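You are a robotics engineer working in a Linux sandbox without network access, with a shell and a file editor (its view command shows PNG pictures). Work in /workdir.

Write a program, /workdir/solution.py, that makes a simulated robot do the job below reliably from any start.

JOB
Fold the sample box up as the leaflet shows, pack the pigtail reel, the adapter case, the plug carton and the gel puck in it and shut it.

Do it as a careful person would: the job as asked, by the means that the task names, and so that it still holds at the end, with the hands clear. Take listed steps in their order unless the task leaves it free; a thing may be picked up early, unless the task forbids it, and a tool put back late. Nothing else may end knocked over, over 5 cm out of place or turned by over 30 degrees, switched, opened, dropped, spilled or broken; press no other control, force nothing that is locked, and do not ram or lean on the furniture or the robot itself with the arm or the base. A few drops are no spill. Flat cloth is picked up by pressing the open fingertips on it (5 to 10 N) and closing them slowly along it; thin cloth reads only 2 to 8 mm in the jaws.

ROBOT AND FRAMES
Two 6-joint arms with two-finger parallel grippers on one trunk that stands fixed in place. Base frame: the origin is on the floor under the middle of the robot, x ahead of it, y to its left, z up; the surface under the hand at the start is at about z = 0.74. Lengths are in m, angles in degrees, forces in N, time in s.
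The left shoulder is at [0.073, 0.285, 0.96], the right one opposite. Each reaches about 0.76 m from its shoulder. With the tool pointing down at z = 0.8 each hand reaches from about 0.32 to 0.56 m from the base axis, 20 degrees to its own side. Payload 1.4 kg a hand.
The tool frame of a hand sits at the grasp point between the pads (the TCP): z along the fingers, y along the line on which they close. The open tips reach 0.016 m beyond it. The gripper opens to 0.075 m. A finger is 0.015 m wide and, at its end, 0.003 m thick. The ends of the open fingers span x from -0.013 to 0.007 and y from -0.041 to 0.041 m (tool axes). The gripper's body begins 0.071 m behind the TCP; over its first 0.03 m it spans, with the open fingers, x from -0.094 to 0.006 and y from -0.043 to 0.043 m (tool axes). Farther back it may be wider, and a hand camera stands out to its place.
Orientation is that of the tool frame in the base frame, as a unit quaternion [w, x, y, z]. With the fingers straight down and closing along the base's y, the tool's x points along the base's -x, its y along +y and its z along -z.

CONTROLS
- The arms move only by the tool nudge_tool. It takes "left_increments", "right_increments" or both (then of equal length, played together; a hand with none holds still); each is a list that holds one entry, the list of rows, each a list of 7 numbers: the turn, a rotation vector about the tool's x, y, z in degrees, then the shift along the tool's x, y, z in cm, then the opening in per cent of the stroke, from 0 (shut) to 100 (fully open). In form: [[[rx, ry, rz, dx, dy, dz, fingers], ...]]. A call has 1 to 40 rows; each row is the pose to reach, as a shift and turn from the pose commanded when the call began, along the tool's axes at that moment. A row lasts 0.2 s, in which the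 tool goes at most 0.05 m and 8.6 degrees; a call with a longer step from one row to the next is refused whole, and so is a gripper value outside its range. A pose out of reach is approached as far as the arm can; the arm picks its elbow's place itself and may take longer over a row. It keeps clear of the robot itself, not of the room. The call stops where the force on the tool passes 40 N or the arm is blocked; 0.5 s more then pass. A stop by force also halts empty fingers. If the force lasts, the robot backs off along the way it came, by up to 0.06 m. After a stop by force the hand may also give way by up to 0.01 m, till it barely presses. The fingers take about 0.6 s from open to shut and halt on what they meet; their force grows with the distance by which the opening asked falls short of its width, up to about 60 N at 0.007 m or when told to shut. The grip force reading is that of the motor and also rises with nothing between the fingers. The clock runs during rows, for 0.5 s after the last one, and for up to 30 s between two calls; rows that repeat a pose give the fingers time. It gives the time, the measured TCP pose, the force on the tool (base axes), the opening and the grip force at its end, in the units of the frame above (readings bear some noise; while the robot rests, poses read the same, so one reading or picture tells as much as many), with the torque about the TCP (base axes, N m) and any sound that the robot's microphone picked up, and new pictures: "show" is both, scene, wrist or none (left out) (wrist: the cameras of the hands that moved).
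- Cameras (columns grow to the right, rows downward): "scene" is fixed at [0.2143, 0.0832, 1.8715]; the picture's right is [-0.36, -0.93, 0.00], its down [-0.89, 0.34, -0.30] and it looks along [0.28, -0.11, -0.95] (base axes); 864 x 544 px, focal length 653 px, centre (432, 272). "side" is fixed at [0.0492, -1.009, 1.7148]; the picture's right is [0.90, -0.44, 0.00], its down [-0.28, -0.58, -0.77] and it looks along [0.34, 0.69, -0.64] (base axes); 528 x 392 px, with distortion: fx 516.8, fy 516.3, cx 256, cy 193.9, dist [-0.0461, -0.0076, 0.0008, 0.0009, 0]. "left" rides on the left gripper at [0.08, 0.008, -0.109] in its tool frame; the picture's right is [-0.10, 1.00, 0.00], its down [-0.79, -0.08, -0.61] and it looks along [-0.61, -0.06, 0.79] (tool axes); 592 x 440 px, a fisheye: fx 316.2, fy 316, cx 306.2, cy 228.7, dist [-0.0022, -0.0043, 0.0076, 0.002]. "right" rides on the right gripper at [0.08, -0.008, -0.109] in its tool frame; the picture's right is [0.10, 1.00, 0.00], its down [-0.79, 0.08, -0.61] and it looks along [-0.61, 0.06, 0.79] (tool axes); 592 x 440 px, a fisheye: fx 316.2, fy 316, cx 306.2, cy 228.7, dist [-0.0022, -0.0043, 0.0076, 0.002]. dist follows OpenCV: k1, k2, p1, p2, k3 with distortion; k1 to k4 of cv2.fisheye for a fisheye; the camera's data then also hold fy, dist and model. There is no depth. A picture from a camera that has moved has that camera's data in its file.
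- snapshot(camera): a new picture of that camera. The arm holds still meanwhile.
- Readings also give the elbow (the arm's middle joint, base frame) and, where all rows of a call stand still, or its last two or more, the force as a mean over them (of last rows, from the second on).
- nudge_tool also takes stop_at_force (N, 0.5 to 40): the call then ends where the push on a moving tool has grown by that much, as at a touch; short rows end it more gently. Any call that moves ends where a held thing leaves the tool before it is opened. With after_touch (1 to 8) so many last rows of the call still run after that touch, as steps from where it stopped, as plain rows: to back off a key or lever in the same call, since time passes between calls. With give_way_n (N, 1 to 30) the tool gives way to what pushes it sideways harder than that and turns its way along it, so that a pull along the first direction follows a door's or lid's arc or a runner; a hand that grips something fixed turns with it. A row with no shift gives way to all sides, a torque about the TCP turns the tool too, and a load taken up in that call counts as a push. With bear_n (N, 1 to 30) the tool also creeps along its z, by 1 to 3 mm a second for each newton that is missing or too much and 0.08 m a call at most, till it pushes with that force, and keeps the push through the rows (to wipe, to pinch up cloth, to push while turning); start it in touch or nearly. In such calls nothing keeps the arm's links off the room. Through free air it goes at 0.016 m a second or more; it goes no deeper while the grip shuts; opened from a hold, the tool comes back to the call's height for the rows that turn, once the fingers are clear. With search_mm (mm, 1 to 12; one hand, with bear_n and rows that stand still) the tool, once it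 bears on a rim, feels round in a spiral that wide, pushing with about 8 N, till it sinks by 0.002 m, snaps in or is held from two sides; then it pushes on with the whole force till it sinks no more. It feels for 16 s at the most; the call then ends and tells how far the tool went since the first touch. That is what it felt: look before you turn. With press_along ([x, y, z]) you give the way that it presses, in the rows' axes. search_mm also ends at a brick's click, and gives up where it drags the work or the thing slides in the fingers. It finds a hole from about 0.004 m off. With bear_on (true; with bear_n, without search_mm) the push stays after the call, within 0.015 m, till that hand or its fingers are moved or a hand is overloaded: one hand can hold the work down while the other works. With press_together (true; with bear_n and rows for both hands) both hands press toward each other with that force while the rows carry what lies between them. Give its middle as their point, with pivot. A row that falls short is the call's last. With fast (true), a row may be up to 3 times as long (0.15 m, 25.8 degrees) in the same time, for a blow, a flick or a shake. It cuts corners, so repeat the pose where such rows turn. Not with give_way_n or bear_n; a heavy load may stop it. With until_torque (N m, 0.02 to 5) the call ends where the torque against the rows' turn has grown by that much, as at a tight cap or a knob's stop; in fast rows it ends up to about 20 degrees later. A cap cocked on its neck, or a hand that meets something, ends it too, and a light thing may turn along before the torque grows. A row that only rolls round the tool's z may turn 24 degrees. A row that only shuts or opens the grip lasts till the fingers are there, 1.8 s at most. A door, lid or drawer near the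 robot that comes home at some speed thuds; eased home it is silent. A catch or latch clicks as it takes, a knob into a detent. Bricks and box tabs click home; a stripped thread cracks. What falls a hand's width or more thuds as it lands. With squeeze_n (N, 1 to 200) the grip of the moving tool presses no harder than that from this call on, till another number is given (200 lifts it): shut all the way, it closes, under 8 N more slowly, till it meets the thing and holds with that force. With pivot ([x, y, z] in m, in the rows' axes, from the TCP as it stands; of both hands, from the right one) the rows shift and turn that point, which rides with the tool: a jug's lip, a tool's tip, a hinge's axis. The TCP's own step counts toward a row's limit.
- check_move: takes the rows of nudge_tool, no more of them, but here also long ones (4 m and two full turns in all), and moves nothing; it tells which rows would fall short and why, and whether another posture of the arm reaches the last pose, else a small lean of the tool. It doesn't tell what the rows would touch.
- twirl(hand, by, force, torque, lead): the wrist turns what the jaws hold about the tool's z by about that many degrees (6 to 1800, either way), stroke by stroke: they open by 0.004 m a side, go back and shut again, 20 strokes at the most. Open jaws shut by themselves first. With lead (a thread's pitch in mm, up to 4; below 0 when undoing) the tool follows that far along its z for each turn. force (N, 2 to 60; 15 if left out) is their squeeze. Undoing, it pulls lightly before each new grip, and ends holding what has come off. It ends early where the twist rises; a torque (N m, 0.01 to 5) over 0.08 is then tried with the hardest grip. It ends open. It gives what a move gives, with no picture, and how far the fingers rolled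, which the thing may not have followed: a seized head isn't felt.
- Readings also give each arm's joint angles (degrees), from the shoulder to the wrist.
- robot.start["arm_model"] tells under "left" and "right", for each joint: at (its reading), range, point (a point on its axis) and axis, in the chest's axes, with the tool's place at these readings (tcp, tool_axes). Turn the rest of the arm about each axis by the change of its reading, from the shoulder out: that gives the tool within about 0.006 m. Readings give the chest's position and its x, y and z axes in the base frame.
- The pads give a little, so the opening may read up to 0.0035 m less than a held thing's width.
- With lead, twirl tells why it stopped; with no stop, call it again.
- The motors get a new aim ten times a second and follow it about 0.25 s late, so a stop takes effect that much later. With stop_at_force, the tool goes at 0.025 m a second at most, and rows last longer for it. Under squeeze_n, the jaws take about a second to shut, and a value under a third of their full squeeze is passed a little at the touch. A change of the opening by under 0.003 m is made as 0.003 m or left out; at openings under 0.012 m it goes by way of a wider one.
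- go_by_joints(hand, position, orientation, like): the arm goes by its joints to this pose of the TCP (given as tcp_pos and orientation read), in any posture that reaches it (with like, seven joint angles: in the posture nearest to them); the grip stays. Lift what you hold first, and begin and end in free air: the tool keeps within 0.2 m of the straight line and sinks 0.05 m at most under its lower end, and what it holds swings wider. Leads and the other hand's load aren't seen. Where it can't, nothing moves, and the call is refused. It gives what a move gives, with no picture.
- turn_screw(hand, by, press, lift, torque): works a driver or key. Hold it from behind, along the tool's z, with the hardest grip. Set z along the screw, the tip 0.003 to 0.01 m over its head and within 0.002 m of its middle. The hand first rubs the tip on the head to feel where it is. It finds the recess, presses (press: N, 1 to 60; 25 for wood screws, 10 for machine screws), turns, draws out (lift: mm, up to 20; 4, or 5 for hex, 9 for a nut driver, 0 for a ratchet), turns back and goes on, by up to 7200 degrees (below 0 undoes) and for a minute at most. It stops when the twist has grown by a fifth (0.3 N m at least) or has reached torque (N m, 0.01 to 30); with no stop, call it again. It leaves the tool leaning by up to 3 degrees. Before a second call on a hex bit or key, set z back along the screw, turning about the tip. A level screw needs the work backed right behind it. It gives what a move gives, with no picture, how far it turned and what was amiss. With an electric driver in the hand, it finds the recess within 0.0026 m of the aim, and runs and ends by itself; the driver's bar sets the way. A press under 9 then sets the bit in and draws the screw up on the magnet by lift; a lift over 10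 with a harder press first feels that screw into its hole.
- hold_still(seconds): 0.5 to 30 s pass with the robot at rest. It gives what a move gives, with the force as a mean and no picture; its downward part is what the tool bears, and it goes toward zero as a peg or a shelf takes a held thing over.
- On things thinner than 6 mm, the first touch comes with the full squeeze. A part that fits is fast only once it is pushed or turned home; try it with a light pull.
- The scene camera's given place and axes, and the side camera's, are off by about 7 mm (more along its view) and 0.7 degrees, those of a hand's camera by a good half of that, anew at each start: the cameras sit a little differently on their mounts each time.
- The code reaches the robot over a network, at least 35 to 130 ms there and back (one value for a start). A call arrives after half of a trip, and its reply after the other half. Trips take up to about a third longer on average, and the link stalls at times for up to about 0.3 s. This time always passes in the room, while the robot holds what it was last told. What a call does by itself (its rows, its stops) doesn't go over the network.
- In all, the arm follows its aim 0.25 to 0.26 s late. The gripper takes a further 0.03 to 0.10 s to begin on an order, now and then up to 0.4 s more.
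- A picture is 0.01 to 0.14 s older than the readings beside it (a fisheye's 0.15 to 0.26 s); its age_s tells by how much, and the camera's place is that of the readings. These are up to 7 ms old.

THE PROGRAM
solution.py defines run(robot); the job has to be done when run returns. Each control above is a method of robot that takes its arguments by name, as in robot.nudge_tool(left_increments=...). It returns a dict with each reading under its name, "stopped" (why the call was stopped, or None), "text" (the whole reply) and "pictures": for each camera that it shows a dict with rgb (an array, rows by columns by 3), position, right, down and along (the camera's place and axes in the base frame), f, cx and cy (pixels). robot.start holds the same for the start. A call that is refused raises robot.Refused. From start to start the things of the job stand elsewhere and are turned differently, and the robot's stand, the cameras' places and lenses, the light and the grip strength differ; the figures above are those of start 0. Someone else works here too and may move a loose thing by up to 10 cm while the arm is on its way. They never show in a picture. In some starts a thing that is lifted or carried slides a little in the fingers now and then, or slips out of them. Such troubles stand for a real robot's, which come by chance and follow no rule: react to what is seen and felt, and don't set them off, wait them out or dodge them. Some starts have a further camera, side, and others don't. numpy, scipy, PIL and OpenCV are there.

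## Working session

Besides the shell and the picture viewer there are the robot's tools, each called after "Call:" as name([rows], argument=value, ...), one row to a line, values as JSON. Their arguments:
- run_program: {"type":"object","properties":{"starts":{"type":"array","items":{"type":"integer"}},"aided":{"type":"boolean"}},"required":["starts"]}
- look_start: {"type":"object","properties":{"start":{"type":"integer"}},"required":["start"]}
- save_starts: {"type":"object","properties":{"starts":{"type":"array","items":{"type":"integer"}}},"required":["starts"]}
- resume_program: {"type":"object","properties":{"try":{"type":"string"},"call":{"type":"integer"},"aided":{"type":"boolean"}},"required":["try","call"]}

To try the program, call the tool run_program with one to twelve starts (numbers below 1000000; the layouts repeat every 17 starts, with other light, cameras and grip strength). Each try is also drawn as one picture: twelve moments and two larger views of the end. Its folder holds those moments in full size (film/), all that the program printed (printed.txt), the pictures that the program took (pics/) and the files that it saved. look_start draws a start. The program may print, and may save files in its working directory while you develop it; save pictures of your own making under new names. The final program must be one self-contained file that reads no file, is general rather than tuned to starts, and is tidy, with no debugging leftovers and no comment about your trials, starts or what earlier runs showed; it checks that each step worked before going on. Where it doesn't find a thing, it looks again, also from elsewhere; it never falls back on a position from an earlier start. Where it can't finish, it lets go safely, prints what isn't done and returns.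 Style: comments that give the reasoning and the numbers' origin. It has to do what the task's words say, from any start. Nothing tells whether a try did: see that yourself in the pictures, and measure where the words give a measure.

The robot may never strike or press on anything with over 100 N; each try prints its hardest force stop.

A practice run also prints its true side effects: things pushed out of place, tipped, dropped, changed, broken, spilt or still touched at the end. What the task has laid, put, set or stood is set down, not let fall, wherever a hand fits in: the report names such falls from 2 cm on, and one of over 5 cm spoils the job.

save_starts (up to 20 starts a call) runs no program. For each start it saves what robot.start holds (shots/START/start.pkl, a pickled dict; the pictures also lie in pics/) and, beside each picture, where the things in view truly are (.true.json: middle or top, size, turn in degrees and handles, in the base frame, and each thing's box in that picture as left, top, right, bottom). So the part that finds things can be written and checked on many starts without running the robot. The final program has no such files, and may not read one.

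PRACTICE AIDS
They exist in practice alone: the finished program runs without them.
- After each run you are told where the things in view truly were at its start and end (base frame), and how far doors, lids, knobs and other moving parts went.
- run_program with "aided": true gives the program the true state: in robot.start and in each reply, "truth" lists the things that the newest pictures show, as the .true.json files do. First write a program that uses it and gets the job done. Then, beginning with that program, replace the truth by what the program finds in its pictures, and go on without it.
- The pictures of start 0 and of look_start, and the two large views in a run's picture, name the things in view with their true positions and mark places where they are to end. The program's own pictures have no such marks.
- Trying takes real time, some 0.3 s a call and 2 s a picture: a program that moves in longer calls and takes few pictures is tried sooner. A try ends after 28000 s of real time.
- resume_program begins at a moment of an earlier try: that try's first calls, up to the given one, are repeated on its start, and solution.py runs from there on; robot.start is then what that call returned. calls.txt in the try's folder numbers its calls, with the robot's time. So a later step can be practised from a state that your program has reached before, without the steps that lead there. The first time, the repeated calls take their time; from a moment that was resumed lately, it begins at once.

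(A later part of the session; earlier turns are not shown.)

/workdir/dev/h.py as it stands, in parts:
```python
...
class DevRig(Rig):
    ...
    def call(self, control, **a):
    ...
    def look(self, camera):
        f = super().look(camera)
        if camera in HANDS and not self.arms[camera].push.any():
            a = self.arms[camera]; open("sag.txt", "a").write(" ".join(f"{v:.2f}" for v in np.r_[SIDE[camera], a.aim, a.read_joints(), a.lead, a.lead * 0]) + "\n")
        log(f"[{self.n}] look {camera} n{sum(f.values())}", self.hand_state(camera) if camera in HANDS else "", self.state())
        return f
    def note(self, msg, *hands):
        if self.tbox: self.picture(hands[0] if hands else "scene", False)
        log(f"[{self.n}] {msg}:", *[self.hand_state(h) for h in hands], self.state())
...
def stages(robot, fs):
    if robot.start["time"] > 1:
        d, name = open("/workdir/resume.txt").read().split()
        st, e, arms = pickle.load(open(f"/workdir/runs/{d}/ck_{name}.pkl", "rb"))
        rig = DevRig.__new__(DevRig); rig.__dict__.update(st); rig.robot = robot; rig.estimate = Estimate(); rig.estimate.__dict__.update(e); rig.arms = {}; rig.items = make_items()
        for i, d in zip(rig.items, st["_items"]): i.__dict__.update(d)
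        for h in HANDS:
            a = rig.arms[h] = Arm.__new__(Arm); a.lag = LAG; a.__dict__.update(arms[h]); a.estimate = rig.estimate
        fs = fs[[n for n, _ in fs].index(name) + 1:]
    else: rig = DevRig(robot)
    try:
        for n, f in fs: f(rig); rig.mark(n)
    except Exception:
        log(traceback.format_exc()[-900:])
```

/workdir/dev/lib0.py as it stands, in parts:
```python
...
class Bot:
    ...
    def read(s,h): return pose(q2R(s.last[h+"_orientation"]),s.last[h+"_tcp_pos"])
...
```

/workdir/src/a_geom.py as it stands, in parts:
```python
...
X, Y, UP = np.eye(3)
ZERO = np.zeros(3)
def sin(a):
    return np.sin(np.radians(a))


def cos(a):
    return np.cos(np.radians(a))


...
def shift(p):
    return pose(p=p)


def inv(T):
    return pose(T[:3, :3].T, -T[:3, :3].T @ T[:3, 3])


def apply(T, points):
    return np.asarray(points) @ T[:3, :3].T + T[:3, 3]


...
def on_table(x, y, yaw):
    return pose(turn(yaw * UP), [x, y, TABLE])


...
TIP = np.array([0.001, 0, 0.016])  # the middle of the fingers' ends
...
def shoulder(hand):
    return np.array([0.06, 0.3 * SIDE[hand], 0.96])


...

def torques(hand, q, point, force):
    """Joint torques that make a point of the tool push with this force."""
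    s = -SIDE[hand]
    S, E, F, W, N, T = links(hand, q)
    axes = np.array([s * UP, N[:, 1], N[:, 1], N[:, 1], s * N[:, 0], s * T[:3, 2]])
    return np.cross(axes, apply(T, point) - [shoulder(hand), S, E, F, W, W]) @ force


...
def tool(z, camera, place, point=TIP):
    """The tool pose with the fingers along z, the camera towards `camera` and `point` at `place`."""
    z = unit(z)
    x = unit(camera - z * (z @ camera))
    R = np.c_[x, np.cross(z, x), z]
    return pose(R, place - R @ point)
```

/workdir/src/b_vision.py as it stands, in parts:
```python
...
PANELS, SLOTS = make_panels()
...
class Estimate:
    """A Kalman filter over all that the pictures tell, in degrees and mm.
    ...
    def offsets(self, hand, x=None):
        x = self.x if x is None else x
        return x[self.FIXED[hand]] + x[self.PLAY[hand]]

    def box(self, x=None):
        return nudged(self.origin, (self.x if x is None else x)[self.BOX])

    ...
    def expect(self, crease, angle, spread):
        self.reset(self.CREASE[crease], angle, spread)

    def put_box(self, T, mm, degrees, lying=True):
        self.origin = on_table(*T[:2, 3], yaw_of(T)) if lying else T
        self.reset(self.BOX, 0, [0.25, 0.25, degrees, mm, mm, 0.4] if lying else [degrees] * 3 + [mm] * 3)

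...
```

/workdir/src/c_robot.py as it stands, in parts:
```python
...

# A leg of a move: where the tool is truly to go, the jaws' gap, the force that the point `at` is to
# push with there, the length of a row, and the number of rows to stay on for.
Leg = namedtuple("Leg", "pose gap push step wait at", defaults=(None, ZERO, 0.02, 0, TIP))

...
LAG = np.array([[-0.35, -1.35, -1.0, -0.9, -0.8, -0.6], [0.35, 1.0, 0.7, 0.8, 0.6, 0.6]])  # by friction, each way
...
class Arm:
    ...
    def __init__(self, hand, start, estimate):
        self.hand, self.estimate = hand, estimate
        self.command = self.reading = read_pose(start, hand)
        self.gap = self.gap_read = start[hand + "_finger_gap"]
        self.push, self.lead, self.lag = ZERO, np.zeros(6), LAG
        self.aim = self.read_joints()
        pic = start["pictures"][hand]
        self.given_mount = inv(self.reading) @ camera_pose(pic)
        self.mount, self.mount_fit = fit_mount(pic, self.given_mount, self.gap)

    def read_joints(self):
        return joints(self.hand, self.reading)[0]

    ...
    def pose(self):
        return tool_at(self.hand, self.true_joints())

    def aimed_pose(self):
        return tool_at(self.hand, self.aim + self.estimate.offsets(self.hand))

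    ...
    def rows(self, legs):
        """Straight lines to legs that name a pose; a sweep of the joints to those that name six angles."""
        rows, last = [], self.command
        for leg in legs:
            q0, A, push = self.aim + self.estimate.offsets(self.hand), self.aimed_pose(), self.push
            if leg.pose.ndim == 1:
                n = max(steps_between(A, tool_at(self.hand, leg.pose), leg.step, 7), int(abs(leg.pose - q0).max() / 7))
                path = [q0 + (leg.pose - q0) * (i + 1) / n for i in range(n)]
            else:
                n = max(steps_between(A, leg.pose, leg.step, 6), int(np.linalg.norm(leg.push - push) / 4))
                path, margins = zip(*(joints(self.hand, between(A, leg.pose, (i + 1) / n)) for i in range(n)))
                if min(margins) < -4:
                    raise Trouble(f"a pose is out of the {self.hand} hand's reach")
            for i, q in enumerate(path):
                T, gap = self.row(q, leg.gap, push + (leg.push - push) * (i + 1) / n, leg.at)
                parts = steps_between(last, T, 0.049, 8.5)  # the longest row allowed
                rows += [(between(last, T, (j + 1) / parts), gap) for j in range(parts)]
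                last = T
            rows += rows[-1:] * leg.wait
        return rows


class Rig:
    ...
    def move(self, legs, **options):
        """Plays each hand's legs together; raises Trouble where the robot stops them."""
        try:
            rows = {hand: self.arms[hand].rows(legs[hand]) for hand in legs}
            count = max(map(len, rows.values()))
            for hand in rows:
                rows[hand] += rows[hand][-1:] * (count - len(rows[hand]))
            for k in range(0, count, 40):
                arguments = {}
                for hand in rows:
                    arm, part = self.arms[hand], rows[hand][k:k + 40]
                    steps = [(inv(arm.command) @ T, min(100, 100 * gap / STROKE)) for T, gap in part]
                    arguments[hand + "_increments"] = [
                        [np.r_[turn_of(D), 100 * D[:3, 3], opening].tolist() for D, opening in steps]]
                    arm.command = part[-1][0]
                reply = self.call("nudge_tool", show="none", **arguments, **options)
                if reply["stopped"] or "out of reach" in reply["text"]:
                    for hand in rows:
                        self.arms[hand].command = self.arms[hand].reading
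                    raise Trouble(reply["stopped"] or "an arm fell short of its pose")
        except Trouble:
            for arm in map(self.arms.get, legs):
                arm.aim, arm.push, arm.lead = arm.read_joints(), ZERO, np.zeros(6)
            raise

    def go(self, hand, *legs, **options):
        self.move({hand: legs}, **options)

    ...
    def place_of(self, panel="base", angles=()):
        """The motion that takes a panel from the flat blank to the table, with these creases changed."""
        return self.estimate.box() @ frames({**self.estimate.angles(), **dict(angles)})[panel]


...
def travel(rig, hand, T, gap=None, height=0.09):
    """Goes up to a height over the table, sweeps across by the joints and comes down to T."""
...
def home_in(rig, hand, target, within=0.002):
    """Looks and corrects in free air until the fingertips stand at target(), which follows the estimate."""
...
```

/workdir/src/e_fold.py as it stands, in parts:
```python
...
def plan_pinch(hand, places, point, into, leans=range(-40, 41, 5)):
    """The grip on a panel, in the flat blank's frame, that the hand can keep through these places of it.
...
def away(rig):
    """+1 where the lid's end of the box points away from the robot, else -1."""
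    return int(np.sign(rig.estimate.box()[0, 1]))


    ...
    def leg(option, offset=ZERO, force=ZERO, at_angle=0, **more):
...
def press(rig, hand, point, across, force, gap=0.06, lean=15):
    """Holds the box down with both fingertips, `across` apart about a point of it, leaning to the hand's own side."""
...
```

View /workdir/pics/m.png

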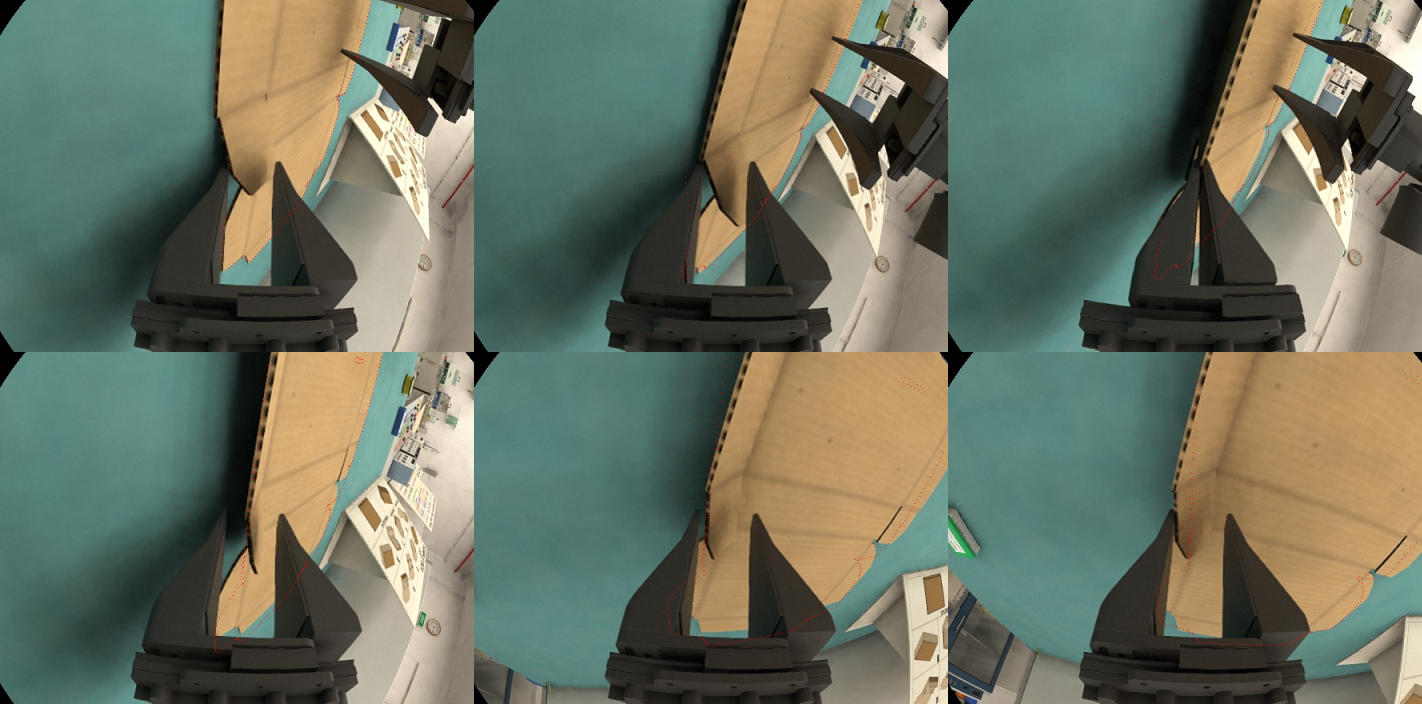

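```bash
cd /workdir; cat >> dev/h.py <<'EOF'
def use_truth(rig):
    t = rig.tbox; rig.estimate.put_box(on_table(*t["centre"][:2], t["yaw"]), 4, 1.5)
    for n in Estimate.CREASE: rig.estimate.expect(n, rig.true.get(n, 0), 2 if abs(rig.true.get(n, 0)) > 2 else .3)
EOF
cat > dev/f2.py <<'EOF'
def s_over(rig):
    s = 1; hand = "right"; n = ("side", s); arm = rig.arms[hand]
    rig.go(hand, Leg(arm.aimed_pose(), .075, wait=2), Leg(shift(.06 * UP) @ arm.aimed_pose())); rig.note("free"); use_truth(rig); rig.look(hand)
    press(rig, "left", np.array([-.07 * s, 0, 0]), Y, 22, lean=25)
    def at(a, force=0., off=0., r=.036, **k):
        F = rig.place_of(n, {n: a}); lean = np.interp(a, [50, 90, 170], [55, 40, 20]); B = rig.estimate.box()[:3, :3]
        z = B @ (-s * X * sin(lean) - UP * cos(lean))
        return Leg(tool(z, -B[:, 1] * away(rig), apply(F, [s * (.0915 + r), 0, -.001 - off])), 0, F[:3, 2] * force, **k)
    a0 = rig.true[n]
    travel(rig, hand, at(a0, off=.012).pose, 0); home_in(rig, hand, lambda: at(a0, off=.012).pose)
    for top, hold in ((110, 0), (110, 15), (130, 0), (150, 0), (170, 0)):
        a0 = rig.true[n]; f = lambda a: min(a - a0, .4 * a + 8.4) * np.pi / 180 * 1.1 / .036
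        rig.go(hand, *[at(a, f(a)) for a in np.linspace(a0, top, 9)], at(top, f(top), wait=2)); rig.note(f"at {top} f{f(top):.0f}", hand)
        if hold: rig.call("hold_still", seconds=hold); rig.note("held", hand)
        a1 = .6 * (rig.true[n] - 14) - 5; t = rig.true[n]
        rig.go(hand, *[at(a, f(top) * (a - a1) / (t - a1)) for a in np.linspace(t, a1, 7)], at(a1, off=.012)); rig.note("off", hand)
        rig.call("hold_still", seconds=5); use_truth(rig); rig.look(hand)
def run(robot): stages(robot, [("fold", None), ("over", s_over)])
EOF
./mk f2; echo "023_start8 fold" > resume.txt
```

```text
(no output)
```

Call:
resume_program(try="023_start8", call=137, aided=true)

```text
start 8: the program ran to its end; ended at 299 s after 55 calls; force stops 0; side effects: wb box is still touched; wb box right side is still touched; picture: runs/024_start8/film.png
truly, at the start (base frame, m): sample box middle [0.405, -0.031, 0.741], turned -89.0 degrees; pigtail reel middle [0.48, 0.312, 0.75], turned 4.0 degrees; sample box inside top [0.406, -0.031, 0.743], turned -89.0 degrees; adapter case middle [0.579, -0.227, 0.75], turned -121.0 degrees; plug carton middle [0.269, 0.209, 0.749], turned -17.0 degrees; gel puck middle [0.45, -0.275, 0.749], turned 174.0 degrees; sample box left front ear middle [0.302, 0.082, 0.741], turned to -0.0 degrees (shut 90.0, open 0.0); sample box left side middle [0.403, 0.083, 0.741], turned to 0.0 degrees (shut 90.0, open 0.0); sample box front wall middle [0.305, -0.032, 0.741], turned to -0.0 degrees (shut 90.0, open 0.0); sample box wall top middle [0.279, -0.032, 0.741], turned to -0.0 degrees (shut 90.0, open 0.0); sample box inner wall middle [0.254, -0.032, 0.741], turned to 0.0 degrees (shut 90.0, open 0.0);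 sample box left back ear middle [0.502, 0.084, 0.741], turned to 0.0 degrees (shut 90.0, open 0.0); sample box back wall middle [0.504, -0.03, 0.741], turned to -0.0 degrees (shut 90.0, open 0.0); sample box right front ear middle [0.304, -0.146, 0.741], turned to -0.0 degrees (shut 90.0, open 0.0); sample box left lid wing middle [0.6, 0.076, 0.741], turned to 0.0 degrees (shut 90.0, open 0.0); sample box right side middle [0.406, -0.145, 0.741], turned to 0.0 degrees (shut 90.0, open 0.0)
truly, at the end (base frame, m): sample box middle [0.345, -0.024, 0.741], turned -106.0 degrees; pigtail reel middle [0.355, 0.446, 0.75], turned 17.0 degrees; sample box inside top [0.347, -0.024, 0.743], turned -106.0 degrees; adapter case middle [0.453, -0.444, 0.75], turned 179.0 degrees; plug carton middle [0.461, 0.48, 0.749], turned 0.0 degrees; gel puck middle [0.366, -0.446, 0.749], turned 83.0 degrees; sample box right side middle [0.314, -0.134, 0.741], turned to -0.0 degrees (shut 90.0, open 0.0); sample box left side middle [0.376, 0.086, 0.742], turned to 0.2 degrees (shut 90.0, open 0.0); sample box right back ear middle [0.408, -0.16, 0.748], turned to 15.5 degrees (shut 90.0, open 0.0); sample box left back ear middle [0.471, 0.059, 0.742], turned to 1.2 degrees (shut 90.0, open 0.0); sample box left front ear middle [0.278, 0.114, 0.742], turned to 0.4 degrees (shut 90.0, open 0.0); sample box right front ear middle [0.216, -0.106, 0.742], turned to 0.2 degrees (shut 90.0, open 0.0); sample box front wall middle [0.25, 0.003, 0.742], turned to 0.2 degrees (shut 90.0, open 0.0); sample box back wall middle [0.441, -0.051, 0.741], turned to 0.0 degrees (shut 90.0, open 0.0); sample box wall top middle [0.225, 0.01, 0.742], turned to -0.0 degrees (shut 90.0, open 0.0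); sample box inner wall middle [0.2, 0.017, 0.742], turned to -0.0 degrees (shut 90.0, open 0.0)
truly, parts that move: sample box left front ear turns from 90 (shut) to 0 (open) degrees: -0 at the start, -0 to 0.4 on the way, 0.4 at the end; sample box left side turns from 90 (shut) to 0 (open) degrees: 0 at the start, 0 to 0.2 on the way, 0.2 at the end; sample box front wall turns from 90 (shut) to 0 (open) degrees: -0 at the start, -0 to 0.6 on the way, 0.2 at the end; sample box wall top turns from 90 (shut) to 0 (open) degrees: -0 at the start, -0 to -0 on the way, -0 at the end; sample box inner wall turns from 90 (shut) to 0 (open) degrees: 0 at the start, 0 to 0 on the way, -0 at the end; sample box left back ear turns from 90 (shut) to 0 (open) degrees: 0 at the start, 0 to 1.3 on the way, 1.2 at the end; sample box back wall turns from 90 (shut) to 0 (open) degrees: -0 at the start, -2.3 to 0.5 on the way, 0 at the end; sample box right front ear turns from 90 (shut) to 0 (open) degrees: -0 at the start, -0 to 0.2 on the way, 0.2 at the end
```

```bash
cd /workdir; ./lg | cut -c1-250
```

```text
[139] free: box 0.345 -0.023 1 y-106 t0 e[ 39 -30  -1]10 S+=57/95 E++=16/21
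[141] look right n129 r tip[97 92 83] miss[-2 -1  1][0 1 0] g75.0/0 F[0 0 0] box 0.345 -0.023 1 y-106 t0 e[-2 -2 -1]-1 S+=57/57 E++=16/16
[144] look left n131 l tip[-70   1  14] miss[ 0 -2 -2][0 0 0] g61.7/0 F[0 0 1] box 0.345 -0.023 1 y-106 t0 e[-3 -2 -1]-0 S+=57/57 E++=16/16
[148] look right n126 r tip[120   1  25] miss[-2  0  0][1 0 0] g0.0/46 F[ 0 -1  1] box 0.345 -0.023 0 y-106 t0 e[-3 -2  0]-0 S+=57/57 E++=16/16
[151] look right n119 r tip[120   0  25] miss[-3  0  1][0 0 0] g0.0/46 F[-1  0  1] box 0.345 -0.023 0 y-106 t0 e[-3 -2  0]-0 S+=57/57 E++=16/16
[154] look right n118 r tip[122   0  25] miss[-2  0  1][0 0 0] g0.0/46 F[-1  0 -1] box 0.345 -0.023 0 y-106 t0 e[-3 -2  0]-1 S+=57/57 E++=16/16
[156] at 110 f28: r tip[ 9 24 95] miss[-72  23  58][ 8 18  6] g0.0/46 F[ 1 -2  0] box 0.345 -0.023 0 y-106 t0 e[-3 -2  0]-1 S+=57/57 E++=16/16
[158] off: r tip[125   6  13] miss[-5  6 13][1 3 1] g0.0/46 F[-1  0  2] box 0.345 -0.023 0 y-106 t0 e[-3 -2  0]-1 S+=17/57 E++=16/16
[161] look right n101 r tip[125   6  13] miss[-5  5 12][1 3 1] g0.0/46 F[ 0 -1  3] box 0.345 -0.023 0 y-106 t0 e[-3 -2  0]-1 S+=16/16 E++=16/16
[163] at 110 f28: r tip[10 22 92] miss[-72  22  57][ 8 18  5] g0.0/46 F[1 0 1] box 0.345 -0.023 0 y-106 t0 e[-3 -2  0]-1 S+=34/16 E++=16/16
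[165] held: r tip[ 8 23 92] miss[-74  22  57][ 8 18  5] g0.0/46 F[ 1 -2  0] box 0.345 -0.023 0 y-106 t0 e[-3 -2  0]-1 S+=34/16 E++=16/16
[167] off: r tip[124   3   4] miss[-5  3 13][0 4 1] g0.0/46 F[-1  0  3] box 0.345 -0.023 0 y-106 t0 e[-3 -2  0]-1 S+=3/16 E++=16/16
[170] look right n119 r tip[121   2   5] miss[-5  3 12][1 4 1] g0.0/46 F[0 0 3] box 0.345 -0.023 0 y-106 t0 e[-3 -4  0]-0 E++=16/16
[172] at 130 f32: r tip[16 18 49] miss[-55  18  19][ 7 11  3] g0.0/46 F[ 1 -1  1] box 0.345 -0.024 0 y-106 t0 e[-3 -3  0]-0 S+=19/1 E++=16/16
[174] off: r tip[119   3   2] miss[-8  3 17][0 4 1] g0.0/46 F[ 2 -1  7] box 0.345 -0.024 0 y-106 t0 e[-3 -3  0]-0 E++=16/16
[177] look right n118 r tip[119   4   3] miss[-8  3 16][0 4 1] g0.0/46 F[1 0 6] box 0.345 -0.024 0 y-106 t0 e[-3 -2  0]-0 E++=16/16
[179] at 150 f36: r tip[36  6  4] miss[-26   6 -16][4 4 1] g0.0/46 F[ 2 -1  8] box 0.345 -0.024 0 y-106 t0 e[-3 -2  0]-0 S+=17/-0 E++=16/16
[181] off: r tip[118   2   2] miss[-8  3 17][0 4 1] g0.0/47 F[3 0 7] box 0.345 -0.024 0 y-106 t0 e[-3 -2  0]-0 E++=16/16
[184] look right n118 r tip[117   3   3] miss[-9  2 17][0 4 1] g0.0/46 F[ 3 -1  7] box 0.345 -0.024 0 y-106 t0 e[-3 -1  0]-0 E++=16/16
[186] at 170 f41: r tip[45  3 -1] miss[-13   3 -10][1 2 1] g0.0/46 F[ 0  0 24] box 0.345 -0.024 0 y-106 t0 e[-3 -1  0]-0 S+=17/-0 E++=16/16
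[188] off: r tip[116   4   1] miss[-10   4  17][0 4 1] g0.0/46 F[ 1 -1  7] box 0.345 -0.024 0 y-106 t0 e[-3 -1  0]-0 E++=16/16
[191] look right n118 r tip[115   5   3] miss[-10   4  16][-1  4  1] g0.0/46 F[3 0 7] box 0.345 -0.024 0 y-106 t0 e[-3 -1  0]-0 E++=16/16
=== mark over call 192 t=299
```

```bash
cd /workdir; python3 - <<'EOF'
s=open('src/a_geom.py').read()
s=s.replace('''def torques(hand, q, point, force):
    """Joint torques that make a point of the tool push with this force."""''','''def torques(hand, q, point, push):
    """Joint torques that make a point of the tool push with this force and torque (six numbers)."""''')
s=s.replace("[shoulder(hand), S, E, F, W, W]) @ force","[shoulder(hand), S, E, F, W, W]) @ push[:3] + axes @ push[3:]")
open('src/a_geom.py','w').write(s)
s=open('src/c_robot.py').read()
s=s.replace('''the force that the point `at` is to
# push with there, the length of a row, and the number of rows to stay on for.
Leg = namedtuple("Leg", "pose gap push step wait at", defaults=(None, ZERO, 0.02, 0, TIP))''','''the force that the point `at` is to
# push with there, the length of a row, the number of rows to stay on for, and the torque to turn with.
Leg = namedtuple("Leg", "pose gap push step wait at twist", defaults=(None, ZERO, 0.02, 0, TIP, ZERO))''')
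s=s.replace("self.push, self.lead, self.lag = ZERO, np.zeros(6), LAG","self.push, self.lead, self.lag = np.zeros(6), np.zeros(6), LAG")
s=s.replace("""            q0, A, push = self.aim + self.estimate.offsets(self.hand), self.aimed_pose(), self.push
""","""            q0, A, push = self.aim + self.estimate.offsets(self.hand), self.aimed_pose(), self.push
            more = np.r_[leg.push, leg.twist] - push
""")
s=s.replace("int(np.linalg.norm(leg.push - push) / 4))","int(np.linalg.norm(more) / 4))")
s=s.replace("push + (leg.push - push) * (i + 1) / n","push + more * (i + 1) / n")
s=s.replace("arm.read_joints(), ZERO, np.zeros(6)","arm.read_joints(), np.zeros(6), np.zeros(6)")
open('src/c_robot.py','w').write(s)
s=open('dev/h.py').read()
s=s.replace("a.estimate = rig.estimate\n","a.estimate = rig.estimate; a.push = np.r_[a.push, 0, 0, 0][:6]\n")
open('dev/h.py','w').write(s)
EOF
cat > dev/f2.py <<'EOF'
def s_over(rig):
    s = 1; hand = "right"; n = ("side", s); arm = rig.arms[hand]
    for top, hold in ((110, 15), (130, 0), (145, 0), (158, 0)):
        use_truth(rig); rig.look(hand); a0 = rig.true[n]
        G = inv(rig.place_of(n)) @ arm.pose(); axis = rig.estimate.box()[:3, :3] @ PANELS[n][2]
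        f = lambda a: max(0, min(a - a0, .5 * a + 5)) * np.pi / 180 * 1.2
        def at(a, tau, **k): return Leg(rig.place_of(n, {n: a}) @ G, push=-(2 + tau / .15) * UP, twist=tau * axis + np.cross(apply(rig.place_of(n, {n: a}), PANELS[n][1]) - apply(rig.place_of(n, {n: a}) @ G, TIP), -(2 + tau / .15) * UP) * 0, **k)
        rig.go(hand, Leg(arm.aimed_pose(), 0., wait=4)); rig.go(hand, *[at(a, f(a)) for a in np.arange(top, a0, -5)[::-1]]); rig.note(f"at {top} tau {f(top):.2f}", hand)
        if hold: rig.call("hold_still", seconds=hold); rig.note("held", hand)
        a1 = .5 * rig.true[n]
        rig.go(hand, *[at(a, f(top) * (a - a1) / (top - a1)) for a in np.linspace(top, a1, 12)], Leg(rig.place_of(n, {n: a1}) @ G, .04, wait=3)); rig.note("open", hand)
        rig.call("hold_still", seconds=5); rig.note("5 s", hand)
        use_truth(rig); rig.look(hand); G = plan_pinch(hand, [rig.place_of(n, {n: a}) for a in (rig.true[n], 100, 150)], (s * .1135, 0), -s * X)
        rig.go(hand, Leg(rig.place_of(n) @ G)); rig.go(hand, Leg(arm.aimed_pose(), 0., wait=4))
def run(robot): stages(robot, [("pinch", None), ("over", s_over)])
EOF
./mk f2; echo "023_start8 pinch" > resume.txt
```

```text
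(no output)
```

Call:
resume_program(try="023_start8", call=112, aided=true)

```text
start 8: the program ran to its end; ended at 238 s after 44 calls; force stops 0; side effects: wb box right side is still touched; picture: runs/025_start8/film.png
truly, at the start (base frame, m): sample box middle [0.405, -0.031, 0.741], turned -89.0 degrees; pigtail reel middle [0.48, 0.312, 0.75], turned 4.0 degrees; sample box inside top [0.406, -0.031, 0.743], turned -89.0 degrees; adapter case middle [0.579, -0.227, 0.75], turned -121.0 degrees; plug carton middle [0.269, 0.209, 0.749], turned -17.0 degrees; gel puck middle [0.45, -0.275, 0.749], turned 174.0 degrees; sample box left front ear middle [0.302, 0.082, 0.741], turned to -0.0 degrees (shut 90.0, open 0.0); sample box left side middle [0.403, 0.083, 0.741], turned to 0.0 degrees (shut 90.0, open 0.0); sample box front wall middle [0.305, -0.032, 0.741], turned to -0.0 degrees (shut 90.0, open 0.0); sample box wall top middle [0.279, -0.032, 0.741], turned to -0.0 degrees (shut 90.0, open 0.0); sample box inner wall middle [0.254, -0.032, 0.741], turned to 0.0 degrees (shut 90.0, open 0.0); sample box left back ear middle [0.502, 0.084, 0.741], turned to 0.0 degrees (shut 90.0, open 0.0); sample box back wall middle [0.504, -0.03, 0.741], turned to -0.0 degrees (shut 90.0, open 0.0); sample box right front ear middle [0.304, -0.146, 0.741], turned to -0.0 degrees (shut 90.0, open 0.0); sample box left lid wing middle [0.6, 0.076, 0.741], turned to 0.0 degrees (shut 90.0, open 0.0); sample box right side middle [0.406, -0.145, 0.741], turned to 0.0 degrees (shut 90.0, open 0.0)
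truly, at the end (base frame, m): sample box middle [0.355, -0.076, 0.742], turned -97.0 degrees; pigtail reel middle [0.355, 0.446, 0.75], turned 17.0 degrees; sample box inside top [0.356, -0.076, 0.743], turned -97.0 degrees; adapter case middle [0.453, -0.444, 0.75], turned 179.0 degrees; plug carton middle [0.461, 0.48, 0.749], turned 0.0 degrees; gel puck middle [0.366, -0.446, 0.749], turned 83.0 degrees; sample box right side middle [0.342, -0.172, 0.764], turned to 76.8 degrees (shut 90.0, open 0.0); sample box right back ear middle [0.44, -0.186, 0.764], turned to -2.9 degrees (shut 90.0, open 0.0); sample box right front ear middle [0.241, -0.16, 0.763], turned to -2.2 degrees (shut 90.0, open 0.0); sample box front wall middle [0.256, -0.063, 0.742], turned to 0.1 degrees (shut 90.0, open 0.0); sample box back wall middle [0.453, -0.089, 0.742], turned to -0.3 degrees (shut 90.0, open 0.0); sample box wall top middle [0.23, -0.06, 0.742], turned to 0.2 degrees (shut 90.0, open 0.0); sample box inner wall middle [0.205, -0.057, 0.742], turned to 0.0 degrees (shut 90.0, open 0.0); sample box right lid wing middle [0.536, -0.205, 0.742], turned to 0.0 degrees (shut 90.0, open 0.0); sample box left side middle [0.369, 0.037, 0.742], turned to 0.0 degrees (shut 90.0, open 0.0); sample box lid middle [0.546, -0.101, 0.742], turned to 0.0 degrees (shut 90.0, open 0.0)
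truly, parts that move: sample box left front ear turns from 90 (shut) to 0 (open) degrees: -0 at the start, -0 to 1.3 on the way, 1.1 at the end; sample box left side turns from 90 (shut) to 0 (open) degrees: 0 at the start, 0 to 0 on the way, 0 at the end; sample box front wall turns from 90 (shut) to 0 (open) degrees: -0 at the start, -0 to 0.8 on the way, 0.1 at the end; sample box wall top turns from 90 (shut) to 0 (open) degrees: -0 at the start, -0 to 0.2 on the way, 0.2 at the end; sample box inner wall turns from 90 (shut) to 0 (open) degrees: 0 at the start, 0 to 0 on the way, 0 at the end; sample box left back ear turns from 90 (shut) to 0 (open) degrees: 0 at the start, 0 to 1.3 on the way, 1.2 at the end; sample box back wall turns from 90 (shut) to 0 (open) degrees: -0 at the start, -2.3 to 1.4 on the way, -0.3 at the end; sample box right front ear turns from 90 (shut) to 0 (open) degrees: -0 at the start, -7.2 to -0 on the way, -2.2 at the end
```

```bash
cd /workdir; ./lg | cut -c1-250
```

```text
[114] look right n93 r tip[118  76  20] miss[ 3 16  4][ 4  1 -1] g2.1/60 F[1 0 4] box 0.375 -0.037 1 y-99 t0 e[ 0 -4 -1]0 S+=34/34 E++=7/7
[117] at 110 tau 1.26: r tip[79 70 30] miss[-2 -4 -1][-1  0  0] g2.1/60 F[-2  1 10] box 0.372 -0.036 1 y-100 t0 e[ 3 -5 -1]1 back=-2/1 lid=2/0 S+=110/34 E++=10/7
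[119] held: r tip[83 69 30] miss[ 2 -5 -1][-1 -2  0] g2.1/60 F[-1 -1  9] box 0.370 -0.040 1 y-100 t1 e[ 5 -1 -1]1 back=-2/1 lid=2/0 S+=112/34 E++=9/7
[121] open: r tip[108  76  27] miss[-2  0 -1][0 0 0] g39.9/0 F[-1  0  1] box 0.366 -0.052 1 y-99 t0 e[ 9 11 -1]0 S+=66/34 E++=15/7
[123] 5 s: r tip[108  75  26] miss[-1 -1 -2][0 0 0] g39.9/0 F[0 0 0] box 0.366 -0.052 1 y-99 t0 e[ 9 11 -1]0 S+=66/34 E++=15/7
[125] look right n142 r tip[91 86 27] miss[-1 -1 -2][0 0 0] g39.9/0 F[0 0 0] box 0.366 -0.052 1 y-99 t0 e[-2 -2 -1]-1 S+=66/66 E++=15/15
[129] look right n158 r tip[100   1  20] miss[-2  1  2][1 1 0] g2.1/60 F[0 1 0] box 0.365 -0.055 1 y-99 t0 e[-2  0 -1]-1 S+=66/66 E++=15/15
[132] at 130 tau 1.35: r tip[78  2 14] miss[ 3  0 -5][-1 -2  3] g2.1/60 F[0 1 5] box 0.364 -0.058 0 y-96 t0 e[-1  3  0]-4 S+=133/66 E++=0/15
[134] open: r tip[113  -8  12] miss[13 -9 -8][-2 -4 -1] g40.1/1 F[ 6 -4 10] box 0.360 -0.076 1 y-99 t0 e[ 3 21 -1]-1 S+=72/66 E++=9/15
[136] 5 s: r tip[113  -8  12] miss[13 -9 -8][-2 -3 -1] g40.1/1 F[ 5 -6 11] box 0.360 -0.076 1 y-99 t0 e[ 3 21 -1]-1 S+=72/66 E++=9/15
[138] look right n221 r tip[92 -8 11] miss[13 -9 -8][-2 -3 -1] g40.1/1 F[ 5 -6 12] box 0.360 -0.076 1 y-99 t0 e[-2  0 -1]-1 S+=72/73 E++=9/9
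[142] look right n171 r tip[100   5  28] miss[-7  6  6][1 1 1] g2.1/60 F[-2  0  1] box 0.360 -0.065 1 y-98 t0 e[-2 -1 -1]-1 S+=72/72 E++=9/9
[145] at 145 tau 1.54: r tip[68  6 15] miss[ 0  0 -4][-1  0  1] g2.7/60 F[ 1 -2 11] box 0.365 -0.067 0 y-97 t0 e[-7  1  0]-2 S+=142/72 E+-=-7/-1 E++=-7/9
[147] open: r tip[98  6 34] miss[-3  0  6][1 0 2] g39.9/0 F[ 0 -1  1] box 0.355 -0.079 1 y-98 t0 e[ 3 13 -1]-1 S+=77/72 E+-=-2/-1 E++=-3/9
[149] 5 s: r tip[98  6 34] miss[-2  0  6][1 0 1] g39.9/0 F[0 0 0] box 0.355 -0.079 1 y-98 t0 e[ 3 13 -1]-1 S+=77/72 E+-=-2/-1 E++=-3/9
[151] look right n201 r tip[85  9 32] miss[-2  0  6][1 0 1] g39.9/0 F[1 0 1] box 0.355 -0.079 1 y-98 t0 e[-3 -1 -1]-1 S+=77/78 E+-=-2/-2 E++=-3/-2
[155] look right n148 r tip[98  5 28] miss[-3  5  6][1 1 0] g2.1/61 F[0 1 1] box 0.354 -0.076 1 y-97 t0 e[-2  0 -1]-1 S+=77/77 E+-=-2/-2 E++=-3/-3
cent call last):
  File "solution.py", line 1074, in stages
    for n, f in fs: f(rig); rig.mark(n)
                    ~^^^^^
  File "solution.py", line 1087, in s_over
    rig.go(hand, Leg(arm.aimed_pose(), 0., wait=4)); rig.go(hand, *[at(a, f(a)) for a in np.arange(top, a0, -5)[::-1]]); rig.note(f"at {top} tau {f(top):.2f}", hand)
                                                     ~~~~~~^^^^^^^^^^^^^^^^^^^^^^^^^^^^^^^^^^^^^^^^^^^^^^^^^^^^^^^^^^^^
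  File "solution.py", line 723, in go
    self.move({hand: legs}, **options)
    ~~~~~~~~~^^^^^^^^^^^^^^^^^^^^^^^^^
  File "solution.py", line 700, in move
    rows = {hand: self.arms[hand].rows(legs[hand]) for hand in legs}
                  ~~~~~~~~~~~~~~~~~~~~^^^^^^^^^^^^
  File "solution.py", line 667, in rows
    raise Trouble(f"a pose is out of the {self.hand} hand's reach")
<run_path>.Trouble: a pose is out of the right hand's reach
```

```bash
cd /workdir; python3 - <<'EOF'
s=open('dev/f2.py').read()
s=s.replace("((110, 15), (130, 0), (145, 0), (158, 0))","((110, 5), (110, 25), (110, 30), (110, 90), (128, 30))")
s=s.replace('''rig.call("hold_still", seconds=hold); rig.note("held", hand)''','''[rig.call("hold_still", seconds=min(30, hold)) for _ in range(max(1, hold // 30))]; rig.note(f"held {hold}", hand)''')
s=s.replace("a1 = .5 * rig.true[n]","a1 = max(60, a0 + 6)").replace('''        rig.call("hold_still", seconds=5); rig.note("5 s", hand)\n''','').replace("100, 150)], (s * .1135, 0)","100, 130)], (s * .1165, 0)")
open('dev/f2.py','w').write(s)
EOF
./mk f2
```

```text
(no output)
```

Call:
resume_program(try="023_start8", call=112, aided=true)

```text
start 8: the program ran to its end; ended at 411 s after 68 calls; force stops 0; side effects: wb box right side is still touched; picture: runs/026_start8/film.png
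truly, at the start (base frame, m): sample box middle [0.405, -0.031, 0.741], turned -89.0 degrees; pigtail reel middle [0.48, 0.312, 0.75], turned 4.0 degrees; sample box inside top [0.406, -0.031, 0.743], turned -89.0 degrees; adapter case middle [0.579, -0.227, 0.75], turned -121.0 degrees; plug carton middle [0.269, 0.209, 0.749], turned -17.0 degrees; gel puck middle [0.45, -0.275, 0.749], turned 174.0 degrees; sample box left front ear middle [0.302, 0.082, 0.741], turned to -0.0 degrees (shut 90.0, open 0.0); sample box left side middle [0.403, 0.083, 0.741], turned to 0.0 degrees (shut 90.0, open 0.0); sample box front wall middle [0.305, -0.032, 0.741], turned to -0.0 degrees (shut 90.0, open 0.0); sample box wall top middle [0.279, -0.032, 0.741], turned to -0.0 degrees (shut 90.0, open 0.0); sample box inner wall middle [0.254, -0.032, 0.741], turned to 0.0 degrees (shut 90.0, open 0.0); sample box left back ear middle [0.502, 0.084, 0.741], turned to 0.0 degrees (shut 90.0, open 0.0); sample box back wall middle [0.504, -0.03, 0.741], turned to -0.0 degrees (shut 90.0, open 0.0); sample box right front ear middle [0.304, -0.146, 0.741], turned to -0.0 degrees (shut 90.0, open 0.0); sample box left lid wing middle [0.6, 0.076, 0.741], turned to 0.0 degrees (shut 90.0, open 0.0); sample box right side middle [0.406, -0.145, 0.741], turned to 0.0 degrees (shut 90.0, open 0.0)
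truly, at the end (base frame, m): sample box middle [0.349, -0.092, 0.742], turned -100.0 degrees; pigtail reel middle [0.355, 0.446, 0.75], turned 17.0 degrees; sample box inside top [0.351, -0.092, 0.743], turned -100.0 degrees; adapter case middle [0.453, -0.444, 0.75], turned 179.0 degrees; plug carton middle [0.461, 0.48, 0.749], turned 0.0 degrees; gel puck middle [0.366, -0.446, 0.749], turned 83.0 degrees; sample box right side middle [0.332, -0.187, 0.764], turned to 77.2 degrees (shut 90.0, open 0.0); sample box right back ear middle [0.43, -0.201, 0.765], turned to 8.6 degrees (shut 90.0, open 0.0); sample box right front ear middle [0.232, -0.17, 0.763], turned to -0.9 degrees (shut 90.0, open 0.0); sample box back wall middle [0.447, -0.11, 0.742], turned to -0.2 degrees (shut 90.0, open 0.0); sample box front wall middle [0.252, -0.075, 0.742], turned to 0.7 degrees (shut 90.0, open 0.0); sample box wall top middle [0.226, -0.07, 0.742], turned to 0.0 degrees (shut 90.0, open 0.0); sample box inner wall middle [0.201, -0.065, 0.742], turned to 0.1 degrees (shut 90.0, open 0.0); sample box right lid wing middle [0.524, -0.229, 0.742], turned to 0.1 degrees (shut 90.0, open 0.0); sample box left side middle [0.37, 0.02, 0.742], turned to 0.0 degrees (shut 90.0, open 0.0); sample box lid middle [0.54, -0.126, 0.742], turned to 0.0 degrees (shut 90.0, open 0.0)
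truly, parts that move: sample box left front ear turns from 90 (shut) to 0 (open) degrees: -0 at the start, -0 to -0 on the way, -0 at the end; sample box left side turns from 90 (shut) to 0 (open) degrees: 0 at the start, 0 to 0.1 on the way, 0 at the end; sample box front wall turns from 90 (shut) to 0 (open) degrees: -0 at the start, -0 to 1 on the way, 0.7 at the end; sample box wall top turns from 90 (shut) to 0 (open) degrees: -0 at the start, -0 to -0 on the way, 0 at the end; sample box inner wall turns from 90 (shut) to 0 (open) degrees: 0 at the start, 0 to 0.2 on the way, 0.1 at the end; sample box left back ear turns from 90 (shut) to 0 (open) degrees: 0 at the start, 0 to 1.3 on the way, 1 at the end; sample box back wall turns from 90 (shut) to 0 (open) degrees: -0 at the start, -4.2 to 1.4 on the way, -0.2 at the end; sample box right front ear turns from 90 (shut) to 0 (open) degrees: -0 at the start, -0.9 to -0 on the way, -0.9 at the end
```

```bash
cd /workdir; ./lg | grep -v look | cut -c1-250
```

```text
[117] at 110 tau 1.26: r tip[79 71 30] miss[-2 -4 -1][-1  0  1] g2.1/60 F[-2  0 10] box 0.372 -0.037 1 y-100 t0 e[ 3 -4 -1]1 back=-2/1 lid=2/0 S+=110/34 E++=10/7
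[119] held 5: r tip[83 70 30] miss[ 2 -5 -1][ 0 -2  0] g2.1/60 F[-1  0  9] box 0.371 -0.040 1 y-100 t1 e[ 4 -1 -1]1 back=-2/1 lid=2/0 S+=112/34 E++=9/7
[121] open: r tip[106  78  35] miss[-2  2  5][1 0 0] g39.9/0 F[0 1 1] box 0.366 -0.051 1 y-100 t0 e[ 9 10 -1]1 S+=64/34 E++=15/7
[130] at 110 tau 1.00: r tip[82  2 26] miss[ 1 -3 -1][ 0 -1  0] g2.1/60 F[-1 -2  7] box 0.365 -0.051 2 y-98 t1 e[-3 -1 -2]-2 back=-4/-0 lid=3/0 S+=110/62 E++=15/15
[132] held 25: r tip[83  1 26] miss[ 2 -3 -2][ 0 -2  1] g2.1/60 F[-1  0  6] box 0.364 -0.053 1 y-98 t1 e[-2  1 -1]-2 back=-3/-0 lid=2/0 S+=111/62 E++=11/15
[134] open: r tip[98  5 30] miss[-3  1  4][1 1 0] g40.1/0 F[1 1 0] box 0.362 -0.063 1 y-100 t0 e[ 0 11 -1]0 S+=65/62 E++=15/15
[143] at 110 tau 0.95: r tip[82  0 26] miss[ 0 -2 -2][ 0 -1  1] g2.1/60 F[-2 -2  8] box 0.363 -0.060 2 y-98 t1 e[-4  0 -2]-2 back=-4/-0 lid=3/0 S+=110/65 E++=15/15
[145] held 30: r tip[83 -1 26] miss[ 2 -2 -2][ 0 -2  1] g2.1/60 F[-1  0  6] box 0.362 -0.062 1 y-98 t1 e[-3  2 -1]-2 back=-2/-0 lid=2/0 S+=111/65 E++=10/15
[147] open: r tip[99  1 30] miss[-1  0  4][0 0 0] g40.1/0 F[-1  0  0] box 0.357 -0.073 1 y-100 t0 e[ 2 13 -1]-0 S+=65/65 E++=15/15
[156] at 110 tau 0.95: r tip[82  1 27] miss[ 1 -1 -1][ 0 -1  1] g2.1/60 F[-1 -2  8] box 0.357 -0.071 2 y-98 t1 e[-2  1 -2]-2 back=-4/-0 lid=3/0 S+=110/65 E++=15/15
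[160] held 90: r tip[86  1 25] miss[ 4 -2 -2][ 0 -3  1] g2.1/60 F[-1  0  7] box 0.355 -0.075 1 y-98 t0 e[ 0  5 -1]-2 S+=112/65 E++=5/15
[162] open: r tip[97  4 31] miss[-3  1  4][1 1 0] g40.1/0 F[-1  1  0] box 0.355 -0.080 1 y-100 t0 e[ 0 10 -1]0 S+=66/65 E++=13/15
[171] at 128 tau 1.31: r tip[75 -1 20] miss[ 1 -2 -4][-1 -1  1] g2.1/60 F[-3  0  9] box 0.355 -0.079 0 y-98 t0 e[-3  2  0]-2 S+=129/65 E++=1/13
[173] held 30: r tip[80 -2 20] miss[ 6 -3 -4][ 0 -3  1] g2.1/60 F[-1  0  8] box 0.353 -0.084 0 y-98 t0 e[-1  7  0]-2 S+=131/65 E++=0/13
[175] open: r tip[98  1 29] miss[-2  1  2][1 0 0] g40.1/0 F[-1  1 -1] box 0.350 -0.096 1 y-101 t0 e[ 2 19 -1]1 S+=78/65 E++=9/13
=== mark over call 180 t=411
```

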